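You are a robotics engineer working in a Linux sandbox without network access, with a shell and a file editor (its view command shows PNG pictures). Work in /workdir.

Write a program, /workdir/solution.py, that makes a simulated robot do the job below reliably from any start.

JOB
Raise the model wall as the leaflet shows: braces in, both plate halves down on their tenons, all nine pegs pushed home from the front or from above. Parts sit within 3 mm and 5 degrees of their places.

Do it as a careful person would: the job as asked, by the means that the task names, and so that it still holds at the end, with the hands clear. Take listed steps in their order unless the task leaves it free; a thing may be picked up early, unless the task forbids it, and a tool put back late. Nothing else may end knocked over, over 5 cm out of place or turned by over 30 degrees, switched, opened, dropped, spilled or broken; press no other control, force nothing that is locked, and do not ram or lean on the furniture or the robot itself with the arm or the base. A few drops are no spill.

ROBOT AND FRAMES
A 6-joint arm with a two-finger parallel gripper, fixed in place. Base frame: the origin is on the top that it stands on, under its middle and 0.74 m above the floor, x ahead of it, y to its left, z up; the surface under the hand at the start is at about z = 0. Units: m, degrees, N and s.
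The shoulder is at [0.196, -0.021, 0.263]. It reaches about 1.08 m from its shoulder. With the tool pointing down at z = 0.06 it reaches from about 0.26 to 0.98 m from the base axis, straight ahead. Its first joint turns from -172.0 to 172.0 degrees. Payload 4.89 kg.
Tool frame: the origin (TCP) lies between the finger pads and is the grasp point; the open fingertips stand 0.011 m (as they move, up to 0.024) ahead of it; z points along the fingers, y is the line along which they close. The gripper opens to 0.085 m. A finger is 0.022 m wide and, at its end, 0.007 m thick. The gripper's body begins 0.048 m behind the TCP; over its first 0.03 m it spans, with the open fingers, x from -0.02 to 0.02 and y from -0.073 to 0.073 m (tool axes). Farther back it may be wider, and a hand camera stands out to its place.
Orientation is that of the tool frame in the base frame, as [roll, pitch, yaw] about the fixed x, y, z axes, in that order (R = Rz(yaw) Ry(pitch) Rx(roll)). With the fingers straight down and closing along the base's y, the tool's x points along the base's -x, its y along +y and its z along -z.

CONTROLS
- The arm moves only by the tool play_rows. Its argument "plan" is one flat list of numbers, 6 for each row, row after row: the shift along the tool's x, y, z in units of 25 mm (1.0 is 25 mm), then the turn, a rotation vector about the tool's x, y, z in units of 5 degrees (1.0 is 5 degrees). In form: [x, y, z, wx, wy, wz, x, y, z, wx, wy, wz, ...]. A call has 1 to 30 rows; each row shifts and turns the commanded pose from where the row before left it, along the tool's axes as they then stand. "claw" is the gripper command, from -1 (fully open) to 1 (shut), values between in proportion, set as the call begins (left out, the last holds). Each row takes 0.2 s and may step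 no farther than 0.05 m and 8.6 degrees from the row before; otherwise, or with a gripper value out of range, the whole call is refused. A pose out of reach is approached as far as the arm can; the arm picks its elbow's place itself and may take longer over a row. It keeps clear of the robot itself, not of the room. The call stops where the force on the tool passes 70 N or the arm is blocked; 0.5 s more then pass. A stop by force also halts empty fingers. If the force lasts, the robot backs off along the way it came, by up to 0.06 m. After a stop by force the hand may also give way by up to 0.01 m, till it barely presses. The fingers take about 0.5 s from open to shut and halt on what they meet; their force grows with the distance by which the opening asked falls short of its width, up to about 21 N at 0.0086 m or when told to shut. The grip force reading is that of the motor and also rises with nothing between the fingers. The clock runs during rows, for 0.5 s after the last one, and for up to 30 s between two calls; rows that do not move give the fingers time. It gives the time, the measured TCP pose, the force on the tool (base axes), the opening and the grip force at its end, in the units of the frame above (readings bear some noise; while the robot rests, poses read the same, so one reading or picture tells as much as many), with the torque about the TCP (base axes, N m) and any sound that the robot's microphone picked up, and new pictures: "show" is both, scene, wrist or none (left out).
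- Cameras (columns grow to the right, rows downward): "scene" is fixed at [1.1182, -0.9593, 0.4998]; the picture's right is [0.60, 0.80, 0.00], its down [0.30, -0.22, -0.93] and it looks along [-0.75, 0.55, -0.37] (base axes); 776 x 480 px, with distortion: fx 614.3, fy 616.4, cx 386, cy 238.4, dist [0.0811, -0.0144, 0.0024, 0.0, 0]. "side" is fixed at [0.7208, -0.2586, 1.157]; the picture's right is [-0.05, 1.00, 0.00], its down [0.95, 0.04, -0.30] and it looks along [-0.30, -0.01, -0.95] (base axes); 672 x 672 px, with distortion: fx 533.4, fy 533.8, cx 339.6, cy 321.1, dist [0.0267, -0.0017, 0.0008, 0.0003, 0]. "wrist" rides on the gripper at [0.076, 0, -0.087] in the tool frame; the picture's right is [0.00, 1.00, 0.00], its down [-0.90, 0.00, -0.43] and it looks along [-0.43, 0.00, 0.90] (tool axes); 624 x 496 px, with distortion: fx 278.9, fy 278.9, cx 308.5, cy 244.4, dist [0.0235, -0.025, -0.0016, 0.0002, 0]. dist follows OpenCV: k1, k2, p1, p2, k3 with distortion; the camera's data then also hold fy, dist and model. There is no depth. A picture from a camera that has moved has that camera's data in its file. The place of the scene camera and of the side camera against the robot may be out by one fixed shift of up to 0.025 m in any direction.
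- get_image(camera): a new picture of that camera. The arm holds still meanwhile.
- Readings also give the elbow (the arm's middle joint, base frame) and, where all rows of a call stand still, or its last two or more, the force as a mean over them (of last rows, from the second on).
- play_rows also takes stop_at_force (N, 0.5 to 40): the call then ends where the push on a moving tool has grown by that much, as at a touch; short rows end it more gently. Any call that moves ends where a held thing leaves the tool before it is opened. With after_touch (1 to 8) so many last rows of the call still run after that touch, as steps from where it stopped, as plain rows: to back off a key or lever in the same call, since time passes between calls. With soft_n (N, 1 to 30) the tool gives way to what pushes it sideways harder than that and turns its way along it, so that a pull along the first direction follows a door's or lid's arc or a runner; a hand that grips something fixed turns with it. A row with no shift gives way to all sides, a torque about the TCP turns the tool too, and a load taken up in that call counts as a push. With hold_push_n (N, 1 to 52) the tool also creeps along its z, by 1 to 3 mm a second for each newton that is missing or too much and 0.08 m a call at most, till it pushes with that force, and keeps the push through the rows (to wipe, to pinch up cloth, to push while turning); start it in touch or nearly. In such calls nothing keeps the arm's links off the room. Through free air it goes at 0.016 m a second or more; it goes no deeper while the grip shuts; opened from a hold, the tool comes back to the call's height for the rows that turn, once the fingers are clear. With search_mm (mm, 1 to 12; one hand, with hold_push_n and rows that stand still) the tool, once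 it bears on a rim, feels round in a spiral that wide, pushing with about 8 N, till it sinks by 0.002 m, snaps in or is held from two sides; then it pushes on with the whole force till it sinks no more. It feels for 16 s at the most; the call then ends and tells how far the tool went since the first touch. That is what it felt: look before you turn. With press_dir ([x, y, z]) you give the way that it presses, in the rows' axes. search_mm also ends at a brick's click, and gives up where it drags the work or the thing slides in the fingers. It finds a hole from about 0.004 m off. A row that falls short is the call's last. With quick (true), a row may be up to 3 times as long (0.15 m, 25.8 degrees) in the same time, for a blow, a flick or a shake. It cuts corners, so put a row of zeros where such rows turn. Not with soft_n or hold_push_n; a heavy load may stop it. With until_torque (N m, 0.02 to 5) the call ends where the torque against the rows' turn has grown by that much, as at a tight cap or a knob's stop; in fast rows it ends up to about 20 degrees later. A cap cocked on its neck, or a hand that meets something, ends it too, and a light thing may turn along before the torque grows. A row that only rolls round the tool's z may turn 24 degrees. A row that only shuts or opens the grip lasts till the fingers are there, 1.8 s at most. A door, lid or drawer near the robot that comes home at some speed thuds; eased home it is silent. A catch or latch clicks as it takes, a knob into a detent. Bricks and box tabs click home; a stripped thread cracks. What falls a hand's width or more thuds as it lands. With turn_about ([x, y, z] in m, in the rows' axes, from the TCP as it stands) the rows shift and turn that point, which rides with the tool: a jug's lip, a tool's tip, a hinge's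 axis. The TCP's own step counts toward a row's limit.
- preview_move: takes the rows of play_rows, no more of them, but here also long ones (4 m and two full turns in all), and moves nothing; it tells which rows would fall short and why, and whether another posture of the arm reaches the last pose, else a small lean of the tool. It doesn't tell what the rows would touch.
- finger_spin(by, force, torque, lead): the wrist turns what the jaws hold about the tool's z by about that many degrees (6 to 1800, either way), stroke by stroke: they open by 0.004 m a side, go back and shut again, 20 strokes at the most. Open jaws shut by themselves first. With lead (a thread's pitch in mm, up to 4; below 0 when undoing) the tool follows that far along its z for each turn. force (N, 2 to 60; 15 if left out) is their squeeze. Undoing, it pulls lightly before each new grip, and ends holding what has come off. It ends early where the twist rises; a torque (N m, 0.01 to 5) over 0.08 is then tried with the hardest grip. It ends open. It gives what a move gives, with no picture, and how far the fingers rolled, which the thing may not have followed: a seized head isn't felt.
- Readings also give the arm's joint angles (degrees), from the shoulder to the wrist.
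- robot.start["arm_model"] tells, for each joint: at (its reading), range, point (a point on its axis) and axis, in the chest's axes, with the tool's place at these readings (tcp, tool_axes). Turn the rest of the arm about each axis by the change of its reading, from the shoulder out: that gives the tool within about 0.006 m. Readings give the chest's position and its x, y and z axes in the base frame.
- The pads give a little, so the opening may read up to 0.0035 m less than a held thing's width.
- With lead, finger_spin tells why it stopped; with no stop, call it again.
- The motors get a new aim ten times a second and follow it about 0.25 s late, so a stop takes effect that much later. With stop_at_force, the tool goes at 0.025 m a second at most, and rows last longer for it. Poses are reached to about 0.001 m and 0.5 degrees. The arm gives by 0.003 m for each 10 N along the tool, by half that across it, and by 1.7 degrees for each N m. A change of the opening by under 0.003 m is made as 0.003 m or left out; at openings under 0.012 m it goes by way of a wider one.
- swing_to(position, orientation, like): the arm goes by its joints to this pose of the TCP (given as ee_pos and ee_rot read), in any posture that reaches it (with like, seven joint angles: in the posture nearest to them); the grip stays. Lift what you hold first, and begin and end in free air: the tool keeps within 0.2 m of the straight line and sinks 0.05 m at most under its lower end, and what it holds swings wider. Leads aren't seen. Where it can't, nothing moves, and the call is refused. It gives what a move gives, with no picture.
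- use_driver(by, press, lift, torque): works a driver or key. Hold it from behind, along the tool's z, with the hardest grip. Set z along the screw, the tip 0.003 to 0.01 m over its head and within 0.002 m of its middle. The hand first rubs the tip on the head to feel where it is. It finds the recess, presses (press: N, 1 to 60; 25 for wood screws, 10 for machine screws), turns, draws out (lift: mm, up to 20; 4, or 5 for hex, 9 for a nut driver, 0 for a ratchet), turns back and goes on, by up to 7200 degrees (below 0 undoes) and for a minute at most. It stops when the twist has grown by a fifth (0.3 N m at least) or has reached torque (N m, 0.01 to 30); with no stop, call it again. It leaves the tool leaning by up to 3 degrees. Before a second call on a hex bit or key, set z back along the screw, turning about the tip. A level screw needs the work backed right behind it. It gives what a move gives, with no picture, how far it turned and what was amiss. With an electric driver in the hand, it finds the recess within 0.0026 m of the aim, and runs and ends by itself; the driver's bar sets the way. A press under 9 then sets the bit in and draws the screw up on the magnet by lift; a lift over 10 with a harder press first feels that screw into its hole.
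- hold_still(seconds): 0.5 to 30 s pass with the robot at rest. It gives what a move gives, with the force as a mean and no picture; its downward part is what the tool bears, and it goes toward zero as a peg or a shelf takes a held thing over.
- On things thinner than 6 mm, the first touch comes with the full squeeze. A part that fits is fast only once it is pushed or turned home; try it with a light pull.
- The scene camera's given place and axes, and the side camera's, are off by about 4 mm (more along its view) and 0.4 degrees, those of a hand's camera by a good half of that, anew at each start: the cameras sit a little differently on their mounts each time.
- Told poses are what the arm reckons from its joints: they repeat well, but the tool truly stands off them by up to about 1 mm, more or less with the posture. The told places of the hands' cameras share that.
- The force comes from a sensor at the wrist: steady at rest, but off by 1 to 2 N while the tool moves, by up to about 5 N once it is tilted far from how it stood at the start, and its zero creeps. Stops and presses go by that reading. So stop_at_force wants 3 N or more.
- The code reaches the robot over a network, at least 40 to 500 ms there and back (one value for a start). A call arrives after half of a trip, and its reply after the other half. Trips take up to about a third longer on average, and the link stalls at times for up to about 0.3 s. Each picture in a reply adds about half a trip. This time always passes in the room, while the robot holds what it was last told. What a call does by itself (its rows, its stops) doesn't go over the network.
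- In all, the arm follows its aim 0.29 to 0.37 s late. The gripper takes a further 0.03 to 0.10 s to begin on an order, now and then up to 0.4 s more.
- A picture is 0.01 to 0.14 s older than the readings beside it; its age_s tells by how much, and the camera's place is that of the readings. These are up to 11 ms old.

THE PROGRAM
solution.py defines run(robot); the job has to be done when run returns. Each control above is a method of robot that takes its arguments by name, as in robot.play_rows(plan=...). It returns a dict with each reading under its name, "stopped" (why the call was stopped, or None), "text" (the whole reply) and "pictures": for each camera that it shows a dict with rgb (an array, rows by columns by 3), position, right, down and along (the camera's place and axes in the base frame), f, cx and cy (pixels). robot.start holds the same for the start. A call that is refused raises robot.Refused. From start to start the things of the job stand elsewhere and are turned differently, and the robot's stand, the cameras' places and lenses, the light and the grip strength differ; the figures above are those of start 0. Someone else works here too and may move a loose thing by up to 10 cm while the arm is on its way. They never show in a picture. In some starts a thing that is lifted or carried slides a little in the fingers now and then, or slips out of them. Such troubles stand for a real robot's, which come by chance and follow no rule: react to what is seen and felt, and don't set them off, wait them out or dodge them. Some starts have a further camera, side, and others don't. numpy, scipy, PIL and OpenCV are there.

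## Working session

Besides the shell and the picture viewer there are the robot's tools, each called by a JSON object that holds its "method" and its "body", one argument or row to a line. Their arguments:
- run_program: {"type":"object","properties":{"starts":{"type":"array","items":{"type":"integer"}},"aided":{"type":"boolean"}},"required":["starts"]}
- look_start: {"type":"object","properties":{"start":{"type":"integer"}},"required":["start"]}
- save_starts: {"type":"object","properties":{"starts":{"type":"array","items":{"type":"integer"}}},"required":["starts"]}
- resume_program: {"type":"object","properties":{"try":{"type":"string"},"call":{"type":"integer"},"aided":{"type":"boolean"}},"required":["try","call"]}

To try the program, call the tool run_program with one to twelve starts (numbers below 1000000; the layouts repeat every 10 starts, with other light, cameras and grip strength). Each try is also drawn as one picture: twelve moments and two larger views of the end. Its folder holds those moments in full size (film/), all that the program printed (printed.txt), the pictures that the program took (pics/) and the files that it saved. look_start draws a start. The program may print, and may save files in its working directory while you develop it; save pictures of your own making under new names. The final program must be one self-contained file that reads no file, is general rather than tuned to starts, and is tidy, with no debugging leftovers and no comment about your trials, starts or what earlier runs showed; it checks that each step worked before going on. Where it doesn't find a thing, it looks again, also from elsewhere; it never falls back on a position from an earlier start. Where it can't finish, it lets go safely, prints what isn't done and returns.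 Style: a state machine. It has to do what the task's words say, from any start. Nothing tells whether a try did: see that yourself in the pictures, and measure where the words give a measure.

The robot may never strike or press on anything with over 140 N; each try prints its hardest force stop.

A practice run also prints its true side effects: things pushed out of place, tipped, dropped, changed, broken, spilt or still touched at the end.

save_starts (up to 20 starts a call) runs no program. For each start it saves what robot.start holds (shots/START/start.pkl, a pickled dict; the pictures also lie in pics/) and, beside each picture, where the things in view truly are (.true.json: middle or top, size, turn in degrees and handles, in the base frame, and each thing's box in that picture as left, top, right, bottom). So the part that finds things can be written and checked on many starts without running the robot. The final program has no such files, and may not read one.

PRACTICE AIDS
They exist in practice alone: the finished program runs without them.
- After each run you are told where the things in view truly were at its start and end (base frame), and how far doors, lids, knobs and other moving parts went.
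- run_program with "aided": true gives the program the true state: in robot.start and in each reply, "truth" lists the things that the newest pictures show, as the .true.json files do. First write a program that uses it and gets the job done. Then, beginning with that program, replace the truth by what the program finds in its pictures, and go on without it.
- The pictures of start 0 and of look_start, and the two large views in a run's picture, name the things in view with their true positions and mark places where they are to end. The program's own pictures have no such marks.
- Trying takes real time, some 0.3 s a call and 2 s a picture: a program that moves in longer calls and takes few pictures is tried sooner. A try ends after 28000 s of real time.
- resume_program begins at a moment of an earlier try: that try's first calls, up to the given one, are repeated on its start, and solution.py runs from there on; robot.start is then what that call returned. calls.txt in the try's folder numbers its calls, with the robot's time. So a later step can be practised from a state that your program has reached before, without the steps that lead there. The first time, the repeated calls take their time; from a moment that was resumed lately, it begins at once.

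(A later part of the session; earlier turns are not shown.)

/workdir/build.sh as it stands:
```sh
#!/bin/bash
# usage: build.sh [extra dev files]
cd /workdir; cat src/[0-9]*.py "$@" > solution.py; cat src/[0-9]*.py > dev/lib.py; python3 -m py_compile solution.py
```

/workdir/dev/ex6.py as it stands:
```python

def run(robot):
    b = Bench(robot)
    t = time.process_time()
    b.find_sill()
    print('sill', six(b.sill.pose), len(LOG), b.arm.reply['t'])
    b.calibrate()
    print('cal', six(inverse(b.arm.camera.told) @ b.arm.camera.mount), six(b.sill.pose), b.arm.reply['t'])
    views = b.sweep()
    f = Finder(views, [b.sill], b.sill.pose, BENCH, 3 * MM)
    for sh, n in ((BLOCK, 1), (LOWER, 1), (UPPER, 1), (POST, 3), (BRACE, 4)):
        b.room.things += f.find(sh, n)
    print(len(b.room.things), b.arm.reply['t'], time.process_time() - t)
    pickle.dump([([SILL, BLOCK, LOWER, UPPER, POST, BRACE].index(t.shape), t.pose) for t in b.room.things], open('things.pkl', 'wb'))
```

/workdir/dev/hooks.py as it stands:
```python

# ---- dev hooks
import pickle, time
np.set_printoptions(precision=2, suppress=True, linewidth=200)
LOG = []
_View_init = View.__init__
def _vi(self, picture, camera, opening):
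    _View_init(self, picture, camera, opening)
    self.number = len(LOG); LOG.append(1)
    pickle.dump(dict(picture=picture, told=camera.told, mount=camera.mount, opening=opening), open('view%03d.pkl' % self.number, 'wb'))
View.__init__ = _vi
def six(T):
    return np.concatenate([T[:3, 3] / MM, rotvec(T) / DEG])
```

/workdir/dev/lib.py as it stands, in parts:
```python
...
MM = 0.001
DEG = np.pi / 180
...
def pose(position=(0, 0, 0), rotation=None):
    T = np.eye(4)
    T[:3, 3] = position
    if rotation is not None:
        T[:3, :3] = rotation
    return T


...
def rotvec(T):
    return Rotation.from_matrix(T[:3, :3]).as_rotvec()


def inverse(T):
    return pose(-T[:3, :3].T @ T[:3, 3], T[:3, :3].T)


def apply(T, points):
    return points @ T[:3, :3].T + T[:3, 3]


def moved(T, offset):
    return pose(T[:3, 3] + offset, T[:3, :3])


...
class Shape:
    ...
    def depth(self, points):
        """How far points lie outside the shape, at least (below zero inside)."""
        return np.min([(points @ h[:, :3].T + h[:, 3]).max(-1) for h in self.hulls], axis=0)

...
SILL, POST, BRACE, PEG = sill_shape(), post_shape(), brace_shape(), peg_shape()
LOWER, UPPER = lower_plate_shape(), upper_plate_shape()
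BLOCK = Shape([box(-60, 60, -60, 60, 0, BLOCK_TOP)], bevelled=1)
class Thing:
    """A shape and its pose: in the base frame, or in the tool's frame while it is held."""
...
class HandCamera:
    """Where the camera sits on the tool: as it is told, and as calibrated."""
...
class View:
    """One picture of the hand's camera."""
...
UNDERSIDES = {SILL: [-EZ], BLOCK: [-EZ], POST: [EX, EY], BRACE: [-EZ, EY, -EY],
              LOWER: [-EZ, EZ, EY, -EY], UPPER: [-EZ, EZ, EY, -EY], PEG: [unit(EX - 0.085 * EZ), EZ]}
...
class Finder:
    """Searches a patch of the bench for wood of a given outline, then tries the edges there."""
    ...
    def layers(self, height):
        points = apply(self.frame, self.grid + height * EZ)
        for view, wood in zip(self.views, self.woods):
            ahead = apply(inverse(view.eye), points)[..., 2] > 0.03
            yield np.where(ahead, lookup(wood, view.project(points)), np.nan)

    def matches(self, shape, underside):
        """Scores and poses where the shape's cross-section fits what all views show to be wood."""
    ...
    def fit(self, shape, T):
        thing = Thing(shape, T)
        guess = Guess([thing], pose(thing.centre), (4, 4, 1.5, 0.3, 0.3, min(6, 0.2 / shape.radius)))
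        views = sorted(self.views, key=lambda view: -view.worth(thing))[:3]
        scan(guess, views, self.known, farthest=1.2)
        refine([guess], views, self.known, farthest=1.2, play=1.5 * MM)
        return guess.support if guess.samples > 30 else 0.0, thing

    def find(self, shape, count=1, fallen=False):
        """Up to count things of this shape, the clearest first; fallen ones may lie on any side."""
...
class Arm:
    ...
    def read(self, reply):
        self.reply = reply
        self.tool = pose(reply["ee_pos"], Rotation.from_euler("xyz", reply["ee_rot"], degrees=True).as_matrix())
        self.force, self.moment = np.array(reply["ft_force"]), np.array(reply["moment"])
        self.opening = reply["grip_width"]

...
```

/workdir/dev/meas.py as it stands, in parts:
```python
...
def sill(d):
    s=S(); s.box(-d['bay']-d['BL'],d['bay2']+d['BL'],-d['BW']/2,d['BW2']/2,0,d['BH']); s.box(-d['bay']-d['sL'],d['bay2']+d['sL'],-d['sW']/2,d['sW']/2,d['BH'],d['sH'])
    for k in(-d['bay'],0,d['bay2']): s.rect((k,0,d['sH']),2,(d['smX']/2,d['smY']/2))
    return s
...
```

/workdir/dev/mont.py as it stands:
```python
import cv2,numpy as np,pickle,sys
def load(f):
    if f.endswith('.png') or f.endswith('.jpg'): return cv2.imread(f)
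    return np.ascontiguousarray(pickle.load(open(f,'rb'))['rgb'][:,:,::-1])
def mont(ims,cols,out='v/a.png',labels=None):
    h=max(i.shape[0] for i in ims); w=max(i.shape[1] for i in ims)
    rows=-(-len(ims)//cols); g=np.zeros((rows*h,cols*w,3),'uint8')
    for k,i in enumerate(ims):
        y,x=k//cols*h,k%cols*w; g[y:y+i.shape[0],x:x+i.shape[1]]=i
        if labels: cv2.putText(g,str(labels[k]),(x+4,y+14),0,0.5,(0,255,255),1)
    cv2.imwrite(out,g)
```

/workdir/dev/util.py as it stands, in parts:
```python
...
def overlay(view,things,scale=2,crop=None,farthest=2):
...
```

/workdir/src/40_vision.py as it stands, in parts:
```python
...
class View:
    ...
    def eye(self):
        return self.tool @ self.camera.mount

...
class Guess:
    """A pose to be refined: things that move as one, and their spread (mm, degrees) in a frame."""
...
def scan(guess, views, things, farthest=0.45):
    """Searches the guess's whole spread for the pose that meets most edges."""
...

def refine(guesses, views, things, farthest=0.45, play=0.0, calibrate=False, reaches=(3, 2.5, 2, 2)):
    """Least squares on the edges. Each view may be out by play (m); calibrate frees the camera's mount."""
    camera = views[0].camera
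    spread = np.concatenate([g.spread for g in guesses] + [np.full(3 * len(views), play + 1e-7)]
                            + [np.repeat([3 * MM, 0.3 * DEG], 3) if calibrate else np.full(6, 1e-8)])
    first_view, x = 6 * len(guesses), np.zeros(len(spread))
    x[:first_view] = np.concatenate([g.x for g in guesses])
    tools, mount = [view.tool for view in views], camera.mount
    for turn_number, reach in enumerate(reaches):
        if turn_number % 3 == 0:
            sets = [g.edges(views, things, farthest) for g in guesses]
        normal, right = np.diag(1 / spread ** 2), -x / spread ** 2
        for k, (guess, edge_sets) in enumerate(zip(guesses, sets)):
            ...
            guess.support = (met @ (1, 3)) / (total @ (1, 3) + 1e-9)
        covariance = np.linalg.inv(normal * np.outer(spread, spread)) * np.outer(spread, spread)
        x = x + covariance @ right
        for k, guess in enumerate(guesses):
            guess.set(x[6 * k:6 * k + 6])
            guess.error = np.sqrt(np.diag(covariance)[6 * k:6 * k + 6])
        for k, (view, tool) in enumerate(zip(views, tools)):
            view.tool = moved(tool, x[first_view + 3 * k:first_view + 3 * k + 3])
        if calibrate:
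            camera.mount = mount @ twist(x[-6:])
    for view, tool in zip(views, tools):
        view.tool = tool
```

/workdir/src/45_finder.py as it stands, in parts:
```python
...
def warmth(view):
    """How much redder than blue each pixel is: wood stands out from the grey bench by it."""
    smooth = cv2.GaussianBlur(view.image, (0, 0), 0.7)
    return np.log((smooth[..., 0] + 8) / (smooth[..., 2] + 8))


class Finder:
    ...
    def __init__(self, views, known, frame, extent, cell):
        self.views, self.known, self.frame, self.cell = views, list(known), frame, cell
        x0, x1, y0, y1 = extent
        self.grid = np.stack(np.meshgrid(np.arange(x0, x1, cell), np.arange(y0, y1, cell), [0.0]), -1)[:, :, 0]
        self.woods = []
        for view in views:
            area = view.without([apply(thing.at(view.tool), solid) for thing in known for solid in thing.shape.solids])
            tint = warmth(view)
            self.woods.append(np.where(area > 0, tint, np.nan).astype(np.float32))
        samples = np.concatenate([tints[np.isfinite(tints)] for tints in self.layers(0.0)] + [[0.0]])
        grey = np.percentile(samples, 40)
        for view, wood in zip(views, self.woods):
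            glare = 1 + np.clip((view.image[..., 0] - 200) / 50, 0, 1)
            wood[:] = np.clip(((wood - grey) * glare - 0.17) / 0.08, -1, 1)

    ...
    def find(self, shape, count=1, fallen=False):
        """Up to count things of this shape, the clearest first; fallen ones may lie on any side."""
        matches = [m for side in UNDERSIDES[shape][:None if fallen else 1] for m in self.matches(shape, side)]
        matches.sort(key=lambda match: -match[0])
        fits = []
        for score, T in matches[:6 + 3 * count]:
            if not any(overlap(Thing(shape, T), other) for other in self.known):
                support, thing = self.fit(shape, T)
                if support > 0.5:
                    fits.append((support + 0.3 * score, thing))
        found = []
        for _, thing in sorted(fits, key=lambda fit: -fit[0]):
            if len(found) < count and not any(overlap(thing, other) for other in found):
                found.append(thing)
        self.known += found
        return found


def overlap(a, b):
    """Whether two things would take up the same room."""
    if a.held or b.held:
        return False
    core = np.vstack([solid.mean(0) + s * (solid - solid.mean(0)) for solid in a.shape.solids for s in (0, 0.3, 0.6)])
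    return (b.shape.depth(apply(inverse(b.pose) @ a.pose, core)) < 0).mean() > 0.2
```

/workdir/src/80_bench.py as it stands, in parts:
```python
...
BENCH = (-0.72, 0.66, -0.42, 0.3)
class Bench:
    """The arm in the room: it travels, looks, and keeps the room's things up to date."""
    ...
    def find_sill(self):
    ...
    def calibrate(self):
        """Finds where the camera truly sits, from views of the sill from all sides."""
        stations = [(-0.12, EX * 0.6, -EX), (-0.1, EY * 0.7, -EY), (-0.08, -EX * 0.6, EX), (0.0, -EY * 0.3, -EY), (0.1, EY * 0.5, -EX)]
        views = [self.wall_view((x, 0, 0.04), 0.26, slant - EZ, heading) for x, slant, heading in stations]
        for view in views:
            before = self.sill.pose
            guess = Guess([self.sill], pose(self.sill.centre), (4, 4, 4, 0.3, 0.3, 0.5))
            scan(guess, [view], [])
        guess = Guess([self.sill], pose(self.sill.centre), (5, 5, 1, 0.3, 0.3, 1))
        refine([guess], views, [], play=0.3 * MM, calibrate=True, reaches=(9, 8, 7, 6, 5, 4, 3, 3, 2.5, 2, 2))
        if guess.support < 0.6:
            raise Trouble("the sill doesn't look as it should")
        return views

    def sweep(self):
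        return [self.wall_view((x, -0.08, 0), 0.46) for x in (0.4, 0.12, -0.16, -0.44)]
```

{"method": "run_program", "body": {
  "starts": [0,4]
}}

```text
start 0: the program ran to its end; ended at 46 s after 11 calls; force stops 0; side effects: none; picture: runs/007_start0/film.png
truly, at the start (base frame, m): model post middle [0.494, -0.444, 0.02], turned 77.0 degrees; model post middle [0.378, -0.414, 0.02], turned 82.0 degrees; model post middle [0.486, -0.189, 0.02], turned 109.0 degrees; knee brace middle [0.399, -0.215, 0.009], turned 92.0 degrees; knee brace middle [0.379, -0.029, 0.009], turned 77.0 degrees; knee brace middle [0.466, -0.003, 0.009], turned 70.0 degrees; knee brace middle [0.457, 0.142, 0.009], turned 98.0 degrees; lower plate half middle [0.303, -0.624, 0.024], turned -176.0 degrees; upper plate half middle [0.31, -0.766, 0.024], turned 165.0 degrees; headed peg middle [0.282, 0.13, 0.037], turned 94.0 degrees; headed peg middle [0.242, 0.127, 0.037], turned 94.0 degrees; headed peg middle [0.202, 0.125, 0.037], turned 94.0 degrees; headed peg middle [0.28, 0.17, 0.037], turned 94.0 degrees; headed peg middle [0.24, 0.167, 0.037], turned 94.0 degrees; headed peg middle [0.2, 0.165, 0.037], turned 94.0 degrees; headed peg middle [0.277, 0.21, 0.037], turned 94.0 degrees
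truly, at the end (base frame, m): model post middle [0.494, -0.444, 0.02], turned 77.0 degrees; model post middle [0.378, -0.414, 0.02], turned 82.0 degrees; model post middle [0.486, -0.189, 0.02], turned 109.0 degrees; knee brace middle [0.399, -0.215, 0.009], turned 92.0 degrees; knee brace middle [0.379, -0.029, 0.009], turned 77.0 degrees; knee brace middle [0.466, -0.003, 0.009], turned 70.0 degrees; knee brace middle [0.457, 0.142, 0.009], turned 98.0 degrees; lower plate half middle [0.303, -0.624, 0.024], turned -176.0 degrees; upper plate half middle [0.31, -0.766, 0.024], turned 165.0 degrees; headed peg middle [0.282, 0.13, 0.037], turned 94.0 degrees; headed peg middle [0.242, 0.127, 0.037], turned 94.0 degrees; headed peg middle [0.202, 0.125, 0.037], turned 94.0 degrees; headed peg middle [0.28, 0.17, 0.037], turned 94.0 degrees; headed peg middle [0.24, 0.167, 0.037], turned 94.0 degrees; headed peg middle [0.2, 0.165, 0.037], turned 94.0 degrees; headed peg middle [0.277, 0.21, 0.037], turned 94.0 degrees
sill [ 269.02 -259.3    -2.16    0.27    0.64   90.08] 1 6.0
cal [-1.08  0.21  0.41 -0.11 -0.05 -0.08] [ 270.14 -259.85   -3.83   -0.06    0.18   90.09] 30.1
10 45.4 10.247740356000001

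start 4: the program ran to its end; ended at 41 s after 11 calls; force stops 0; side effects: none; picture: runs/007_start4/film.png
truly, at the start (base frame, m): model post middle [0.678, 0.052, 0.02], turned 139.0 degrees; model post middle [0.598, 0.002, 0.02], turned 138.0 degrees; model post middle [0.527, 0.225, 0.02], turned 155.0 degrees; knee brace middle [0.458, 0.126, 0.009], turned 133.0 degrees; knee brace middle [0.332, 0.291, 0.009], turned 152.0 degrees; knee brace middle [0.362, 0.365, 0.009], turned 129.0 degrees; knee brace middle [0.218, 0.462, 0.009], turned 98.0 degrees; lower plate half middle [0.687, -0.157, 0.024], turned 43.0 degrees; upper plate half middle [0.736, -0.27, 0.024], turned -150.0 degrees; headed peg middle [0.156, 0.322, 0.037], turned 107.0 degrees; headed peg middle [0.118, 0.31, 0.037], turned 107.0 degrees; headed peg middle [0.08, 0.298, 0.037], turned 107.0 degrees; headed peg middle [0.144, 0.36, 0.037], turned 107.0 degrees; headed peg middle [0.106, 0.348, 0.037], turned 107.0 degrees; headed peg middle [0.068, 0.336, 0.037], turned 107.0 degrees; headed peg middle [0.132, 0.399, 0.037], turned 107.0 degrees
truly, at the end (base frame, m): model post middle [0.678, 0.052, 0.02], turned 139.0 degrees; model post middle [0.598, 0.002, 0.02], turned 138.0 degrees; model post middle [0.527, 0.225, 0.02], turned 155.0 degrees; knee brace middle [0.458, 0.126, 0.009], turned 133.0 degrees; knee brace middle [0.332, 0.291, 0.009], turned 152.0 degrees; knee brace middle [0.362, 0.365, 0.009], turned 129.0 degrees; knee brace middle [0.218, 0.462, 0.009], turned 98.0 degrees; lower plate half middle [0.687, -0.157, 0.024], turned 43.0 degrees; upper plate half middle [0.736, -0.27, 0.024], turned -150.0 degrees; headed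 peg middle [0.156, 0.322, 0.037], turned 107.0 degrees; headed peg middle [0.118, 0.31, 0.037], turned 107.0 degrees; headed peg middle [0.08, 0.298, 0.037], turned 107.0 degrees; headed peg middle [0.144, 0.36, 0.037], turned 107.0 degrees; headed peg middle [0.106, 0.348, 0.037], turned 107.0 degrees; headed peg middle [0.068, 0.336, 0.037], turned 107.0 degrees; headed peg middle [0.132, 0.399, 0.037], turned 107.0 degrees
sill [410.82  41.08  -1.81  -0.13  -0.34 134.96] 1 5.2
cal [ 0.86 -1.39  1.53 -0.18 -0.09 -0.47] [409.36  40.16  -5.14   0.24   0.46 135.44] 26.5
11 40.5 11.058426907
```

```bash
cd /workdir && cat >> dev/util.py <<'EOF'
def load_views(run,numbers=None,calibrated=True):
    files=sorted(glob.glob(f'/workdir/runs/{run}/view*.pkl'))
    if numbers is not None: files=[f'/workdir/runs/{run}/view{k:03d}.pkl' for k in numbers]
    ds=[pickle.load(open(f,'rb')) for f in files]
    cam=HandCamera(ds[0]['told'])
    if calibrated: cam.mount=ds[-1]['mount']
    return [View(d['picture'],cam,d['opening']) for d in ds]
def six(T): return np.concatenate([T[:3,3]/MM,rotvec(T)/DEG])
def rpy(T): return np.concatenate([T[:3,3]/MM,Rotation.from_matrix(T[:3,:3]).as_euler('xyz',degrees=True)])
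SH=[SILL, BLOCK, LOWER, UPPER, POST, BRACE, PEG]
EOF
cat > dev/t6.py <<'EOF'
from util import *
run='007_start0'
views=load_views(run); things=[Thing(SH[k],T) for k,T in pickle.load(open(f'runs/{run}/things.pkl','rb'))]
mont([overlay(v,things,1,(0,0,624,400)) for v in views[:9]],3)
EOF
export OMP_NUM_THREADS=1 OPENBLAS_NUM_THREADS=1; python3 dev/t6.py
```

```text
(no output)
```

View /workdir/v/a.png

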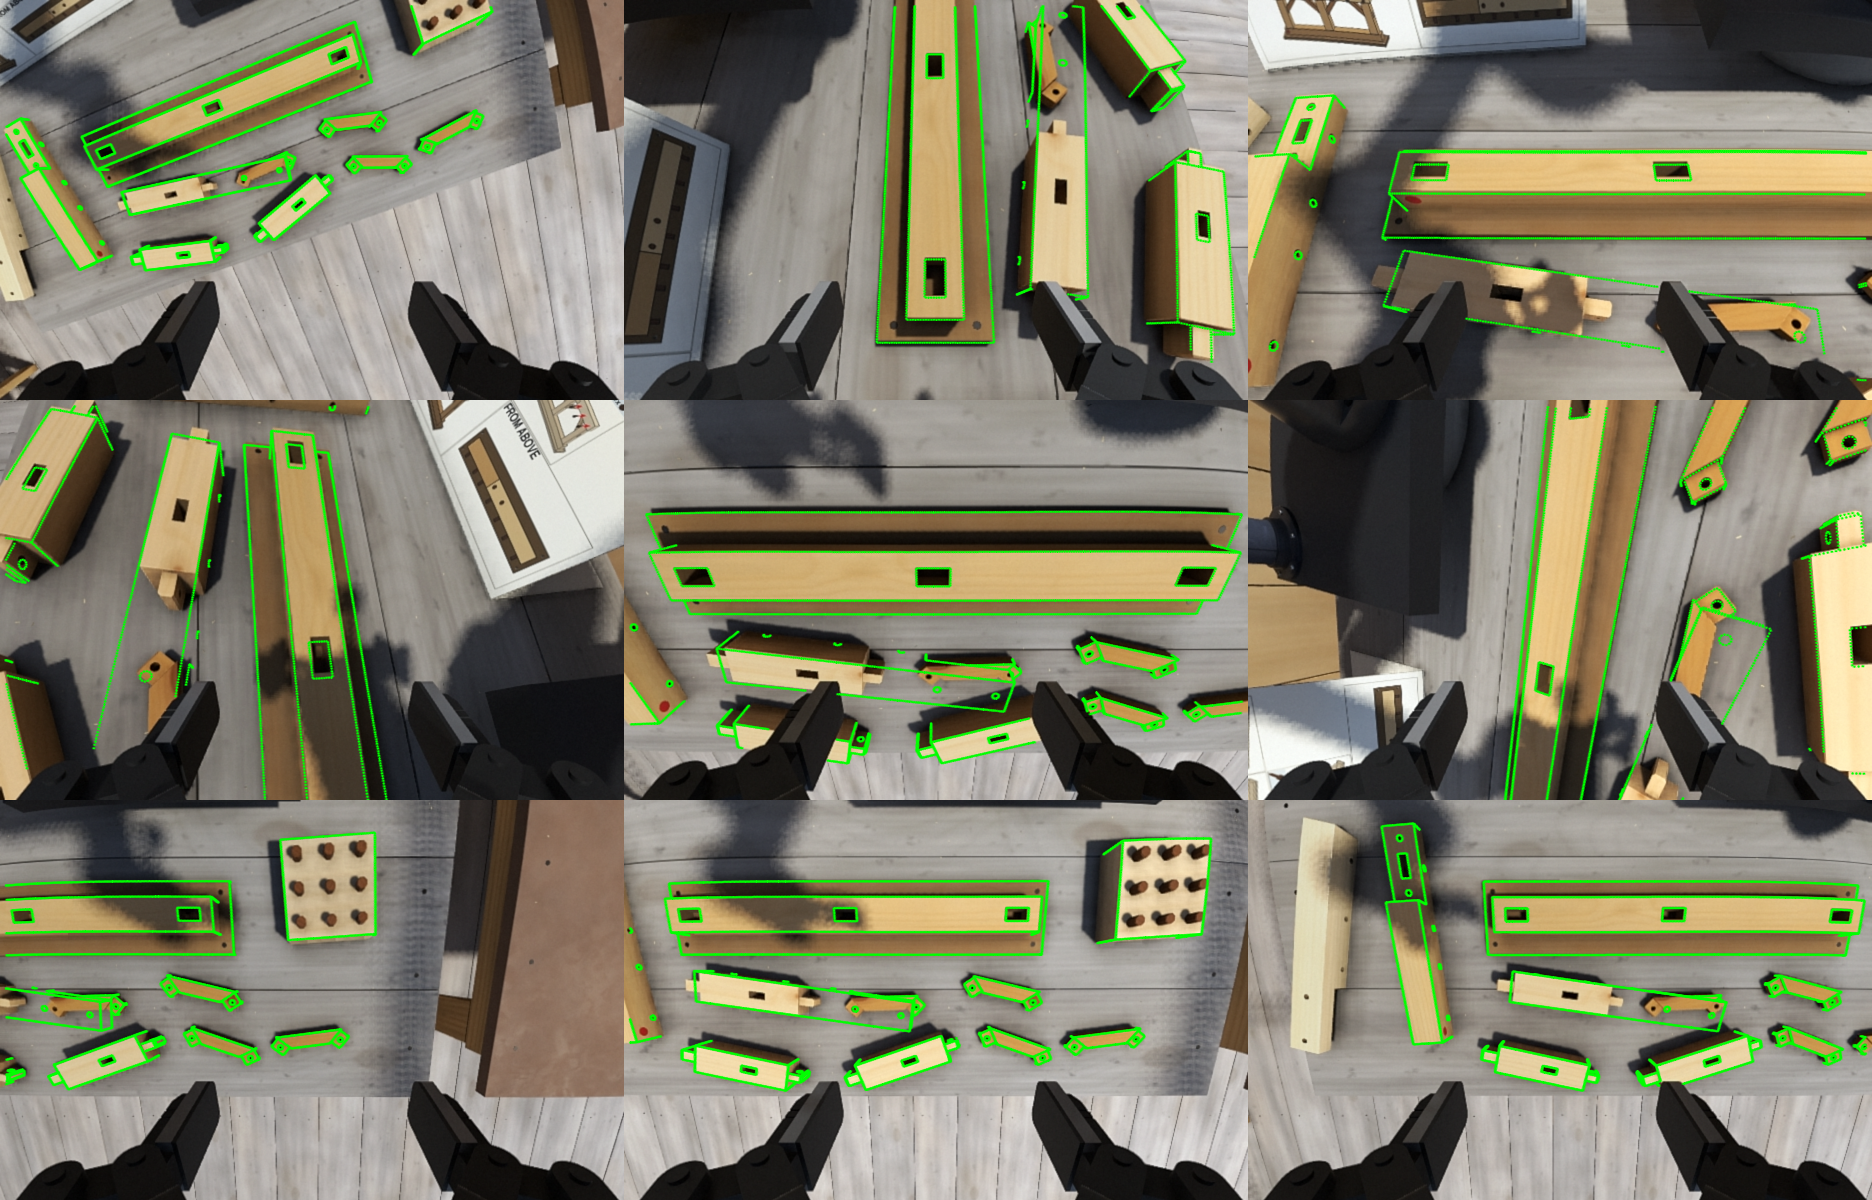

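```bash
cd /workdir && python3 - <<'EOF'
p='/workdir/src/80_bench.py'; s=open(p).read()
a=s.index('        for view in views:\n            before'); b=s.index('        if guess.support < 0.6')
s=s[:a]+'''        guess = calibrate(self.sill, views)
'''+s[b:]
open(p,'w').write(s)
p='/workdir/src/40_vision.py'; s=open(p).read()
s=s.replace('calibrate=False','free_mount=False').replace('if calibrate else','if free_mount else').replace('if calibrate:','if free_mount:').replace('calibrate frees','free_mount frees')
s+='''
def calibrate(thing, views):
    """Fits the camera's mount and the pose of a thing that the views show from all sides."""
    rows, offsets = [1e-1 * np.eye(6)], [np.zeros(6)]
    for view in views:
        copy = Thing(thing.shape, thing.pose)
        guess = Guess([copy], pose(thing.centre), (4, 4, 4, 0.4, 0.4, 0.5))
        scan(guess, [view], [])
        refine([guess], [view], [])
        rows.append(guess.support ** 2 * np.hstack([np.eye(3), -view.eye[:3, :3]]))
        offsets.append(guess.support ** 2 * guess.x[:3])
    x = np.linalg.lstsq(np.vstack(rows), np.concatenate(offsets), rcond=None)[0]
    thing.pose = moved(thing.pose, x[:3])
    views[0].camera.mount = views[0].camera.mount @ pose(x[3:])
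    guess = Guess([thing], pose(thing.centre), (3, 3, 1.5, 0.4, 0.4, 1))
    refine([guess], views, [], play=1.5 * MM, free_mount=True, reaches=(5, 4, 4, 3, 3, 3))
    refine([guess], views, [], play=0.3 * MM, free_mount=True)
    return guess

'''
open(p,'w').write(s)
EOF
./build.sh dev/hooks.py dev/ex6.py; cat > dev/t6.py <<'EOF'
from util import *
ims=[]
for run in sys.argv[1:]:
    views=load_views(run,calibrated=False)
    v=views[-10]; sill=Finder([v],[],pose(),(0,0.8,-0.7,0.5),0.005).find(SILL)[0]
    g=calibrate(sill,views[-9:-4]); print(six(inverse(v.camera.told)@v.camera.mount),rpy(sill.pose),g.support)
    f=Finder(views[-4:],[sill],sill.pose,BENCH,3*MM)
    w=np.fmin.reduce(list(f.layers(0.034))); ims.append(cv2.cvtColor(cv2.resize(((np.nan_to_num(w)+1)*127).astype(np.uint8)[::-1],None,fx=2,fy=2),cv2.COLOR_GRAY2BGR))
    for sh,n in ((BLOCK, 1), (LOWER, 1), (UPPER, 1), (POST, 3), (BRACE, 4)):
        t=time.time(); ms=f.matches(sh,UNDERSIDES[sh][0]); t1=time.time()-t
        print([(round(float(s),2),round(float(f.fit(sh,T)[0]),2)) for s,T in ms[:8]],round(t1,1)); f.find(sh,n)
mont(ims,2)
EOF
export OMP_NUM_THREADS=1 OPENBLAS_NUM_THREADS=1; python3 dev/t6.py 007_start0 007_start4
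```

```text
[-1.778  1.878 -2.719 -0.149 -0.05  -0.044] [ 270.056 -261.177   -1.       0.084    0.154   90.052] 0.9242728303964147
[(0.77, 0.97), (0.77, 0.97), (0.77, 0.97), (0.77, 0.97), (0.53, 0.45), (0.53, 0.45), (0.53, 0.45), (0.53, 0.45)] 0.3
[(0.73, 0.87), (0.73, 0.25), (0.62, 0.33), (0.62, 0.29), (0.61, 0.22), (0.61, 0.87), (0.59, 0.41), (0.59, 0.29)] 0.6
[(0.71, 0.33), (0.71, 0.26), (0.65, 0.34), (0.65, 0.35), (0.6, 0.25), (0.6, 0.26), (0.54, 0.46), (0.54, 0.52)] 0.6
[(0.89, 0.97), (0.87, 0.49), (0.87, 0.9), (0.85, 0.48), (0.79, 0.95), (0.77, 0.56), (0.71, 0.71), (0.7, 0.59)] 0.3
[(0.88, 0.94), (0.87, 0.94), (0.87, 0.94), (0.85, 0.96), (0.73, 0.47), (0.72, 0.44), (0.72, 0.58), (0.71, 0.42)] 0.3
[ 0.852 -2.311 -4.579 -0.303 -0.083  0.019] [409.818  42.7    -0.369   0.08    0.015 134.94 ] 0.9010348030652556
[(0.79, 0.97), (0.79, 0.97), (0.79, 0.97), (0.79, 0.97), (0.54, 0.31), (0.54, 0.3), (0.54, 0.3), (0.54, 0.32)] 0.3
[(0.69, 0.41), (0.69, 0.35), (0.65, 0.36), (0.65, 0.34), (0.63, 0.33), (0.63, 0.3), (0.63, 0.79), (0.63, 0.21)] 0.5
[(0.72, 0.58), (0.72, 0.88), (0.69, 0.29), (0.69, 0.28), (0.66, 0.47), (0.66, 0.54), (0.61, 0.44), (0.61, 0.49)] 0.6
[(0.81, 0.92), (0.8, 0.49), (0.8, 0.86), (0.78, 0.5), (0.67, 0.5), (0.66, 0.84), (0.66, 0.54), (0.66, 0.55)] 0.3
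[(0.86, 0.88), (0.86, 0.79), (0.82, 0.86), (0.82, 0.84), (0.72, 0.39), (0.72, 0.39), (0.71, 0.42), (0.68, 0.44)] 0.3
```

View /workdir/v/a.png

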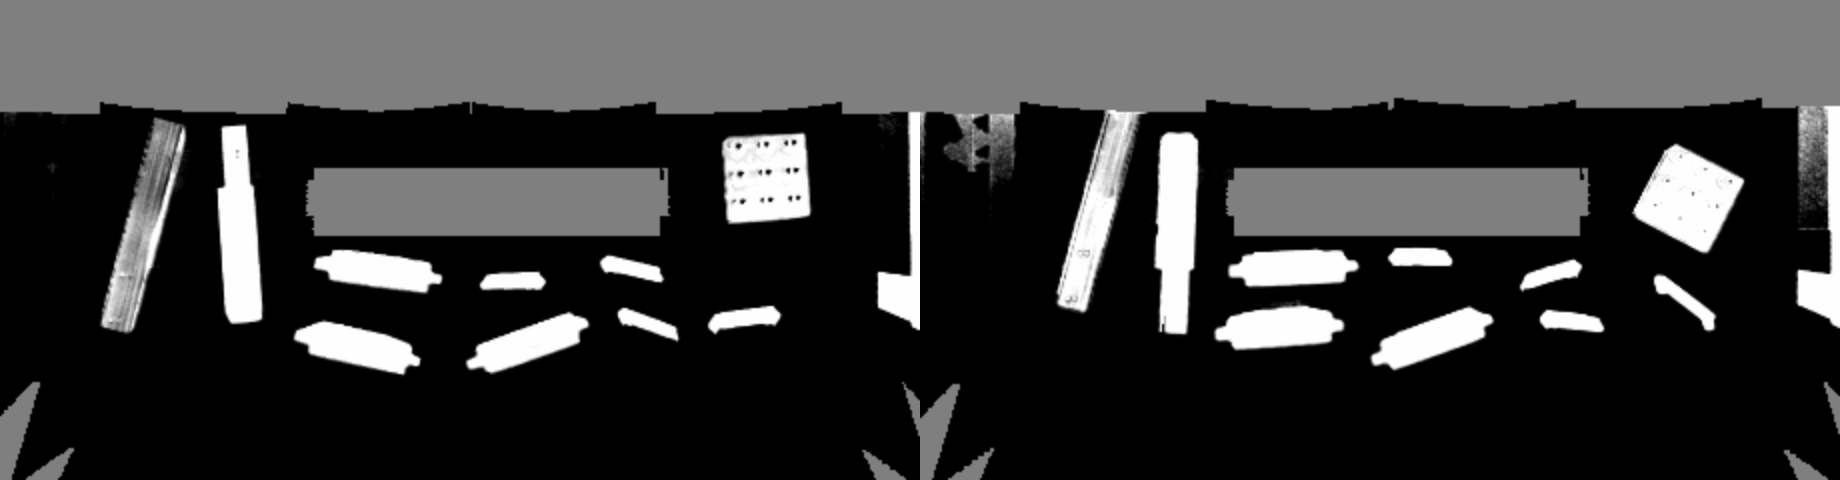

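```bash
cd /workdir && python3 - <<'EOF'
p='/workdir/src/45_finder.py'; s=open(p).read()
s=s.replace('''How much redder than blue each pixel is''','''How yellow each pixel is''').replace("np.log((smooth[..., 0] + 8) / (smooth[..., 2] + 8))","np.log((smooth[..., :2].mean(2) + 8) / (smooth[..., 2] + 8))")
s=s.replace("((wood - grey) * glare - 0.17) / 0.08","((wood - grey) * glare - 0.1) / 0.05").replace("if support > 0.5:","if support > 0.62:")
a=s.index('    if a.held or b.held')
s=s[:a]+'''    def sunk(a, b):
        core = np.vstack([solid.mean(0) + s * (solid - solid.mean(0)) for solid in a.shape.solids for s in (0, 0.3, 0.6)])
        return (b.shape.depth(apply(inverse(b.pose) @ a.pose, core)) < 0).mean()

    return not (a.held or b.held) and max(sunk(a, b), sunk(b, a)) > 0.2

'''
open(p,'w').write(s)
p='/workdir/src/80_bench.py'; s=open(p).read()
s=s.replace("(x, -0.08, 0), 0.46)","(x, -0.05, 0), 0.48)")
open(p,'w').write(s)
EOF
cat > dev/ex6.py <<'EOF'

def run(robot):
    b = Bench(robot)
    b.find_sill()
    near = b.calibrate()
    views = b.sweep()
    f = Finder(views, [b.sill], b.sill.pose, BENCH, 3 * MM)
    for sh, n in ((BLOCK, 1), (POST, 3), (BRACE, 4), (LOWER, 1), (UPPER, 1)):
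        b.room.things += f.find(sh, n)
    c = six(inverse(b.arm.camera.told) @ b.arm.camera.mount)
    gs = [Guess([t], pose(t.centre), (2, 2, 1.5, 0.3, 0.3, 1)) for t in b.room.things]
    refine(gs, near + views, b.room.things, farthest=0.7, play=0.3 * MM, free_mount=True)
    print(len(b.room.things), c, six(inverse(b.arm.camera.told) @ b.arm.camera.mount), np.array([g.support for g in gs]))
    pickle.dump([([SILL, BLOCK, LOWER, UPPER, POST, BRACE].index(t.shape), t.pose) for t in b.room.things], open('things.pkl', 'wb'))
EOF
./build.sh dev/hooks.py dev/ex6.py
```

```text
(no output)
```

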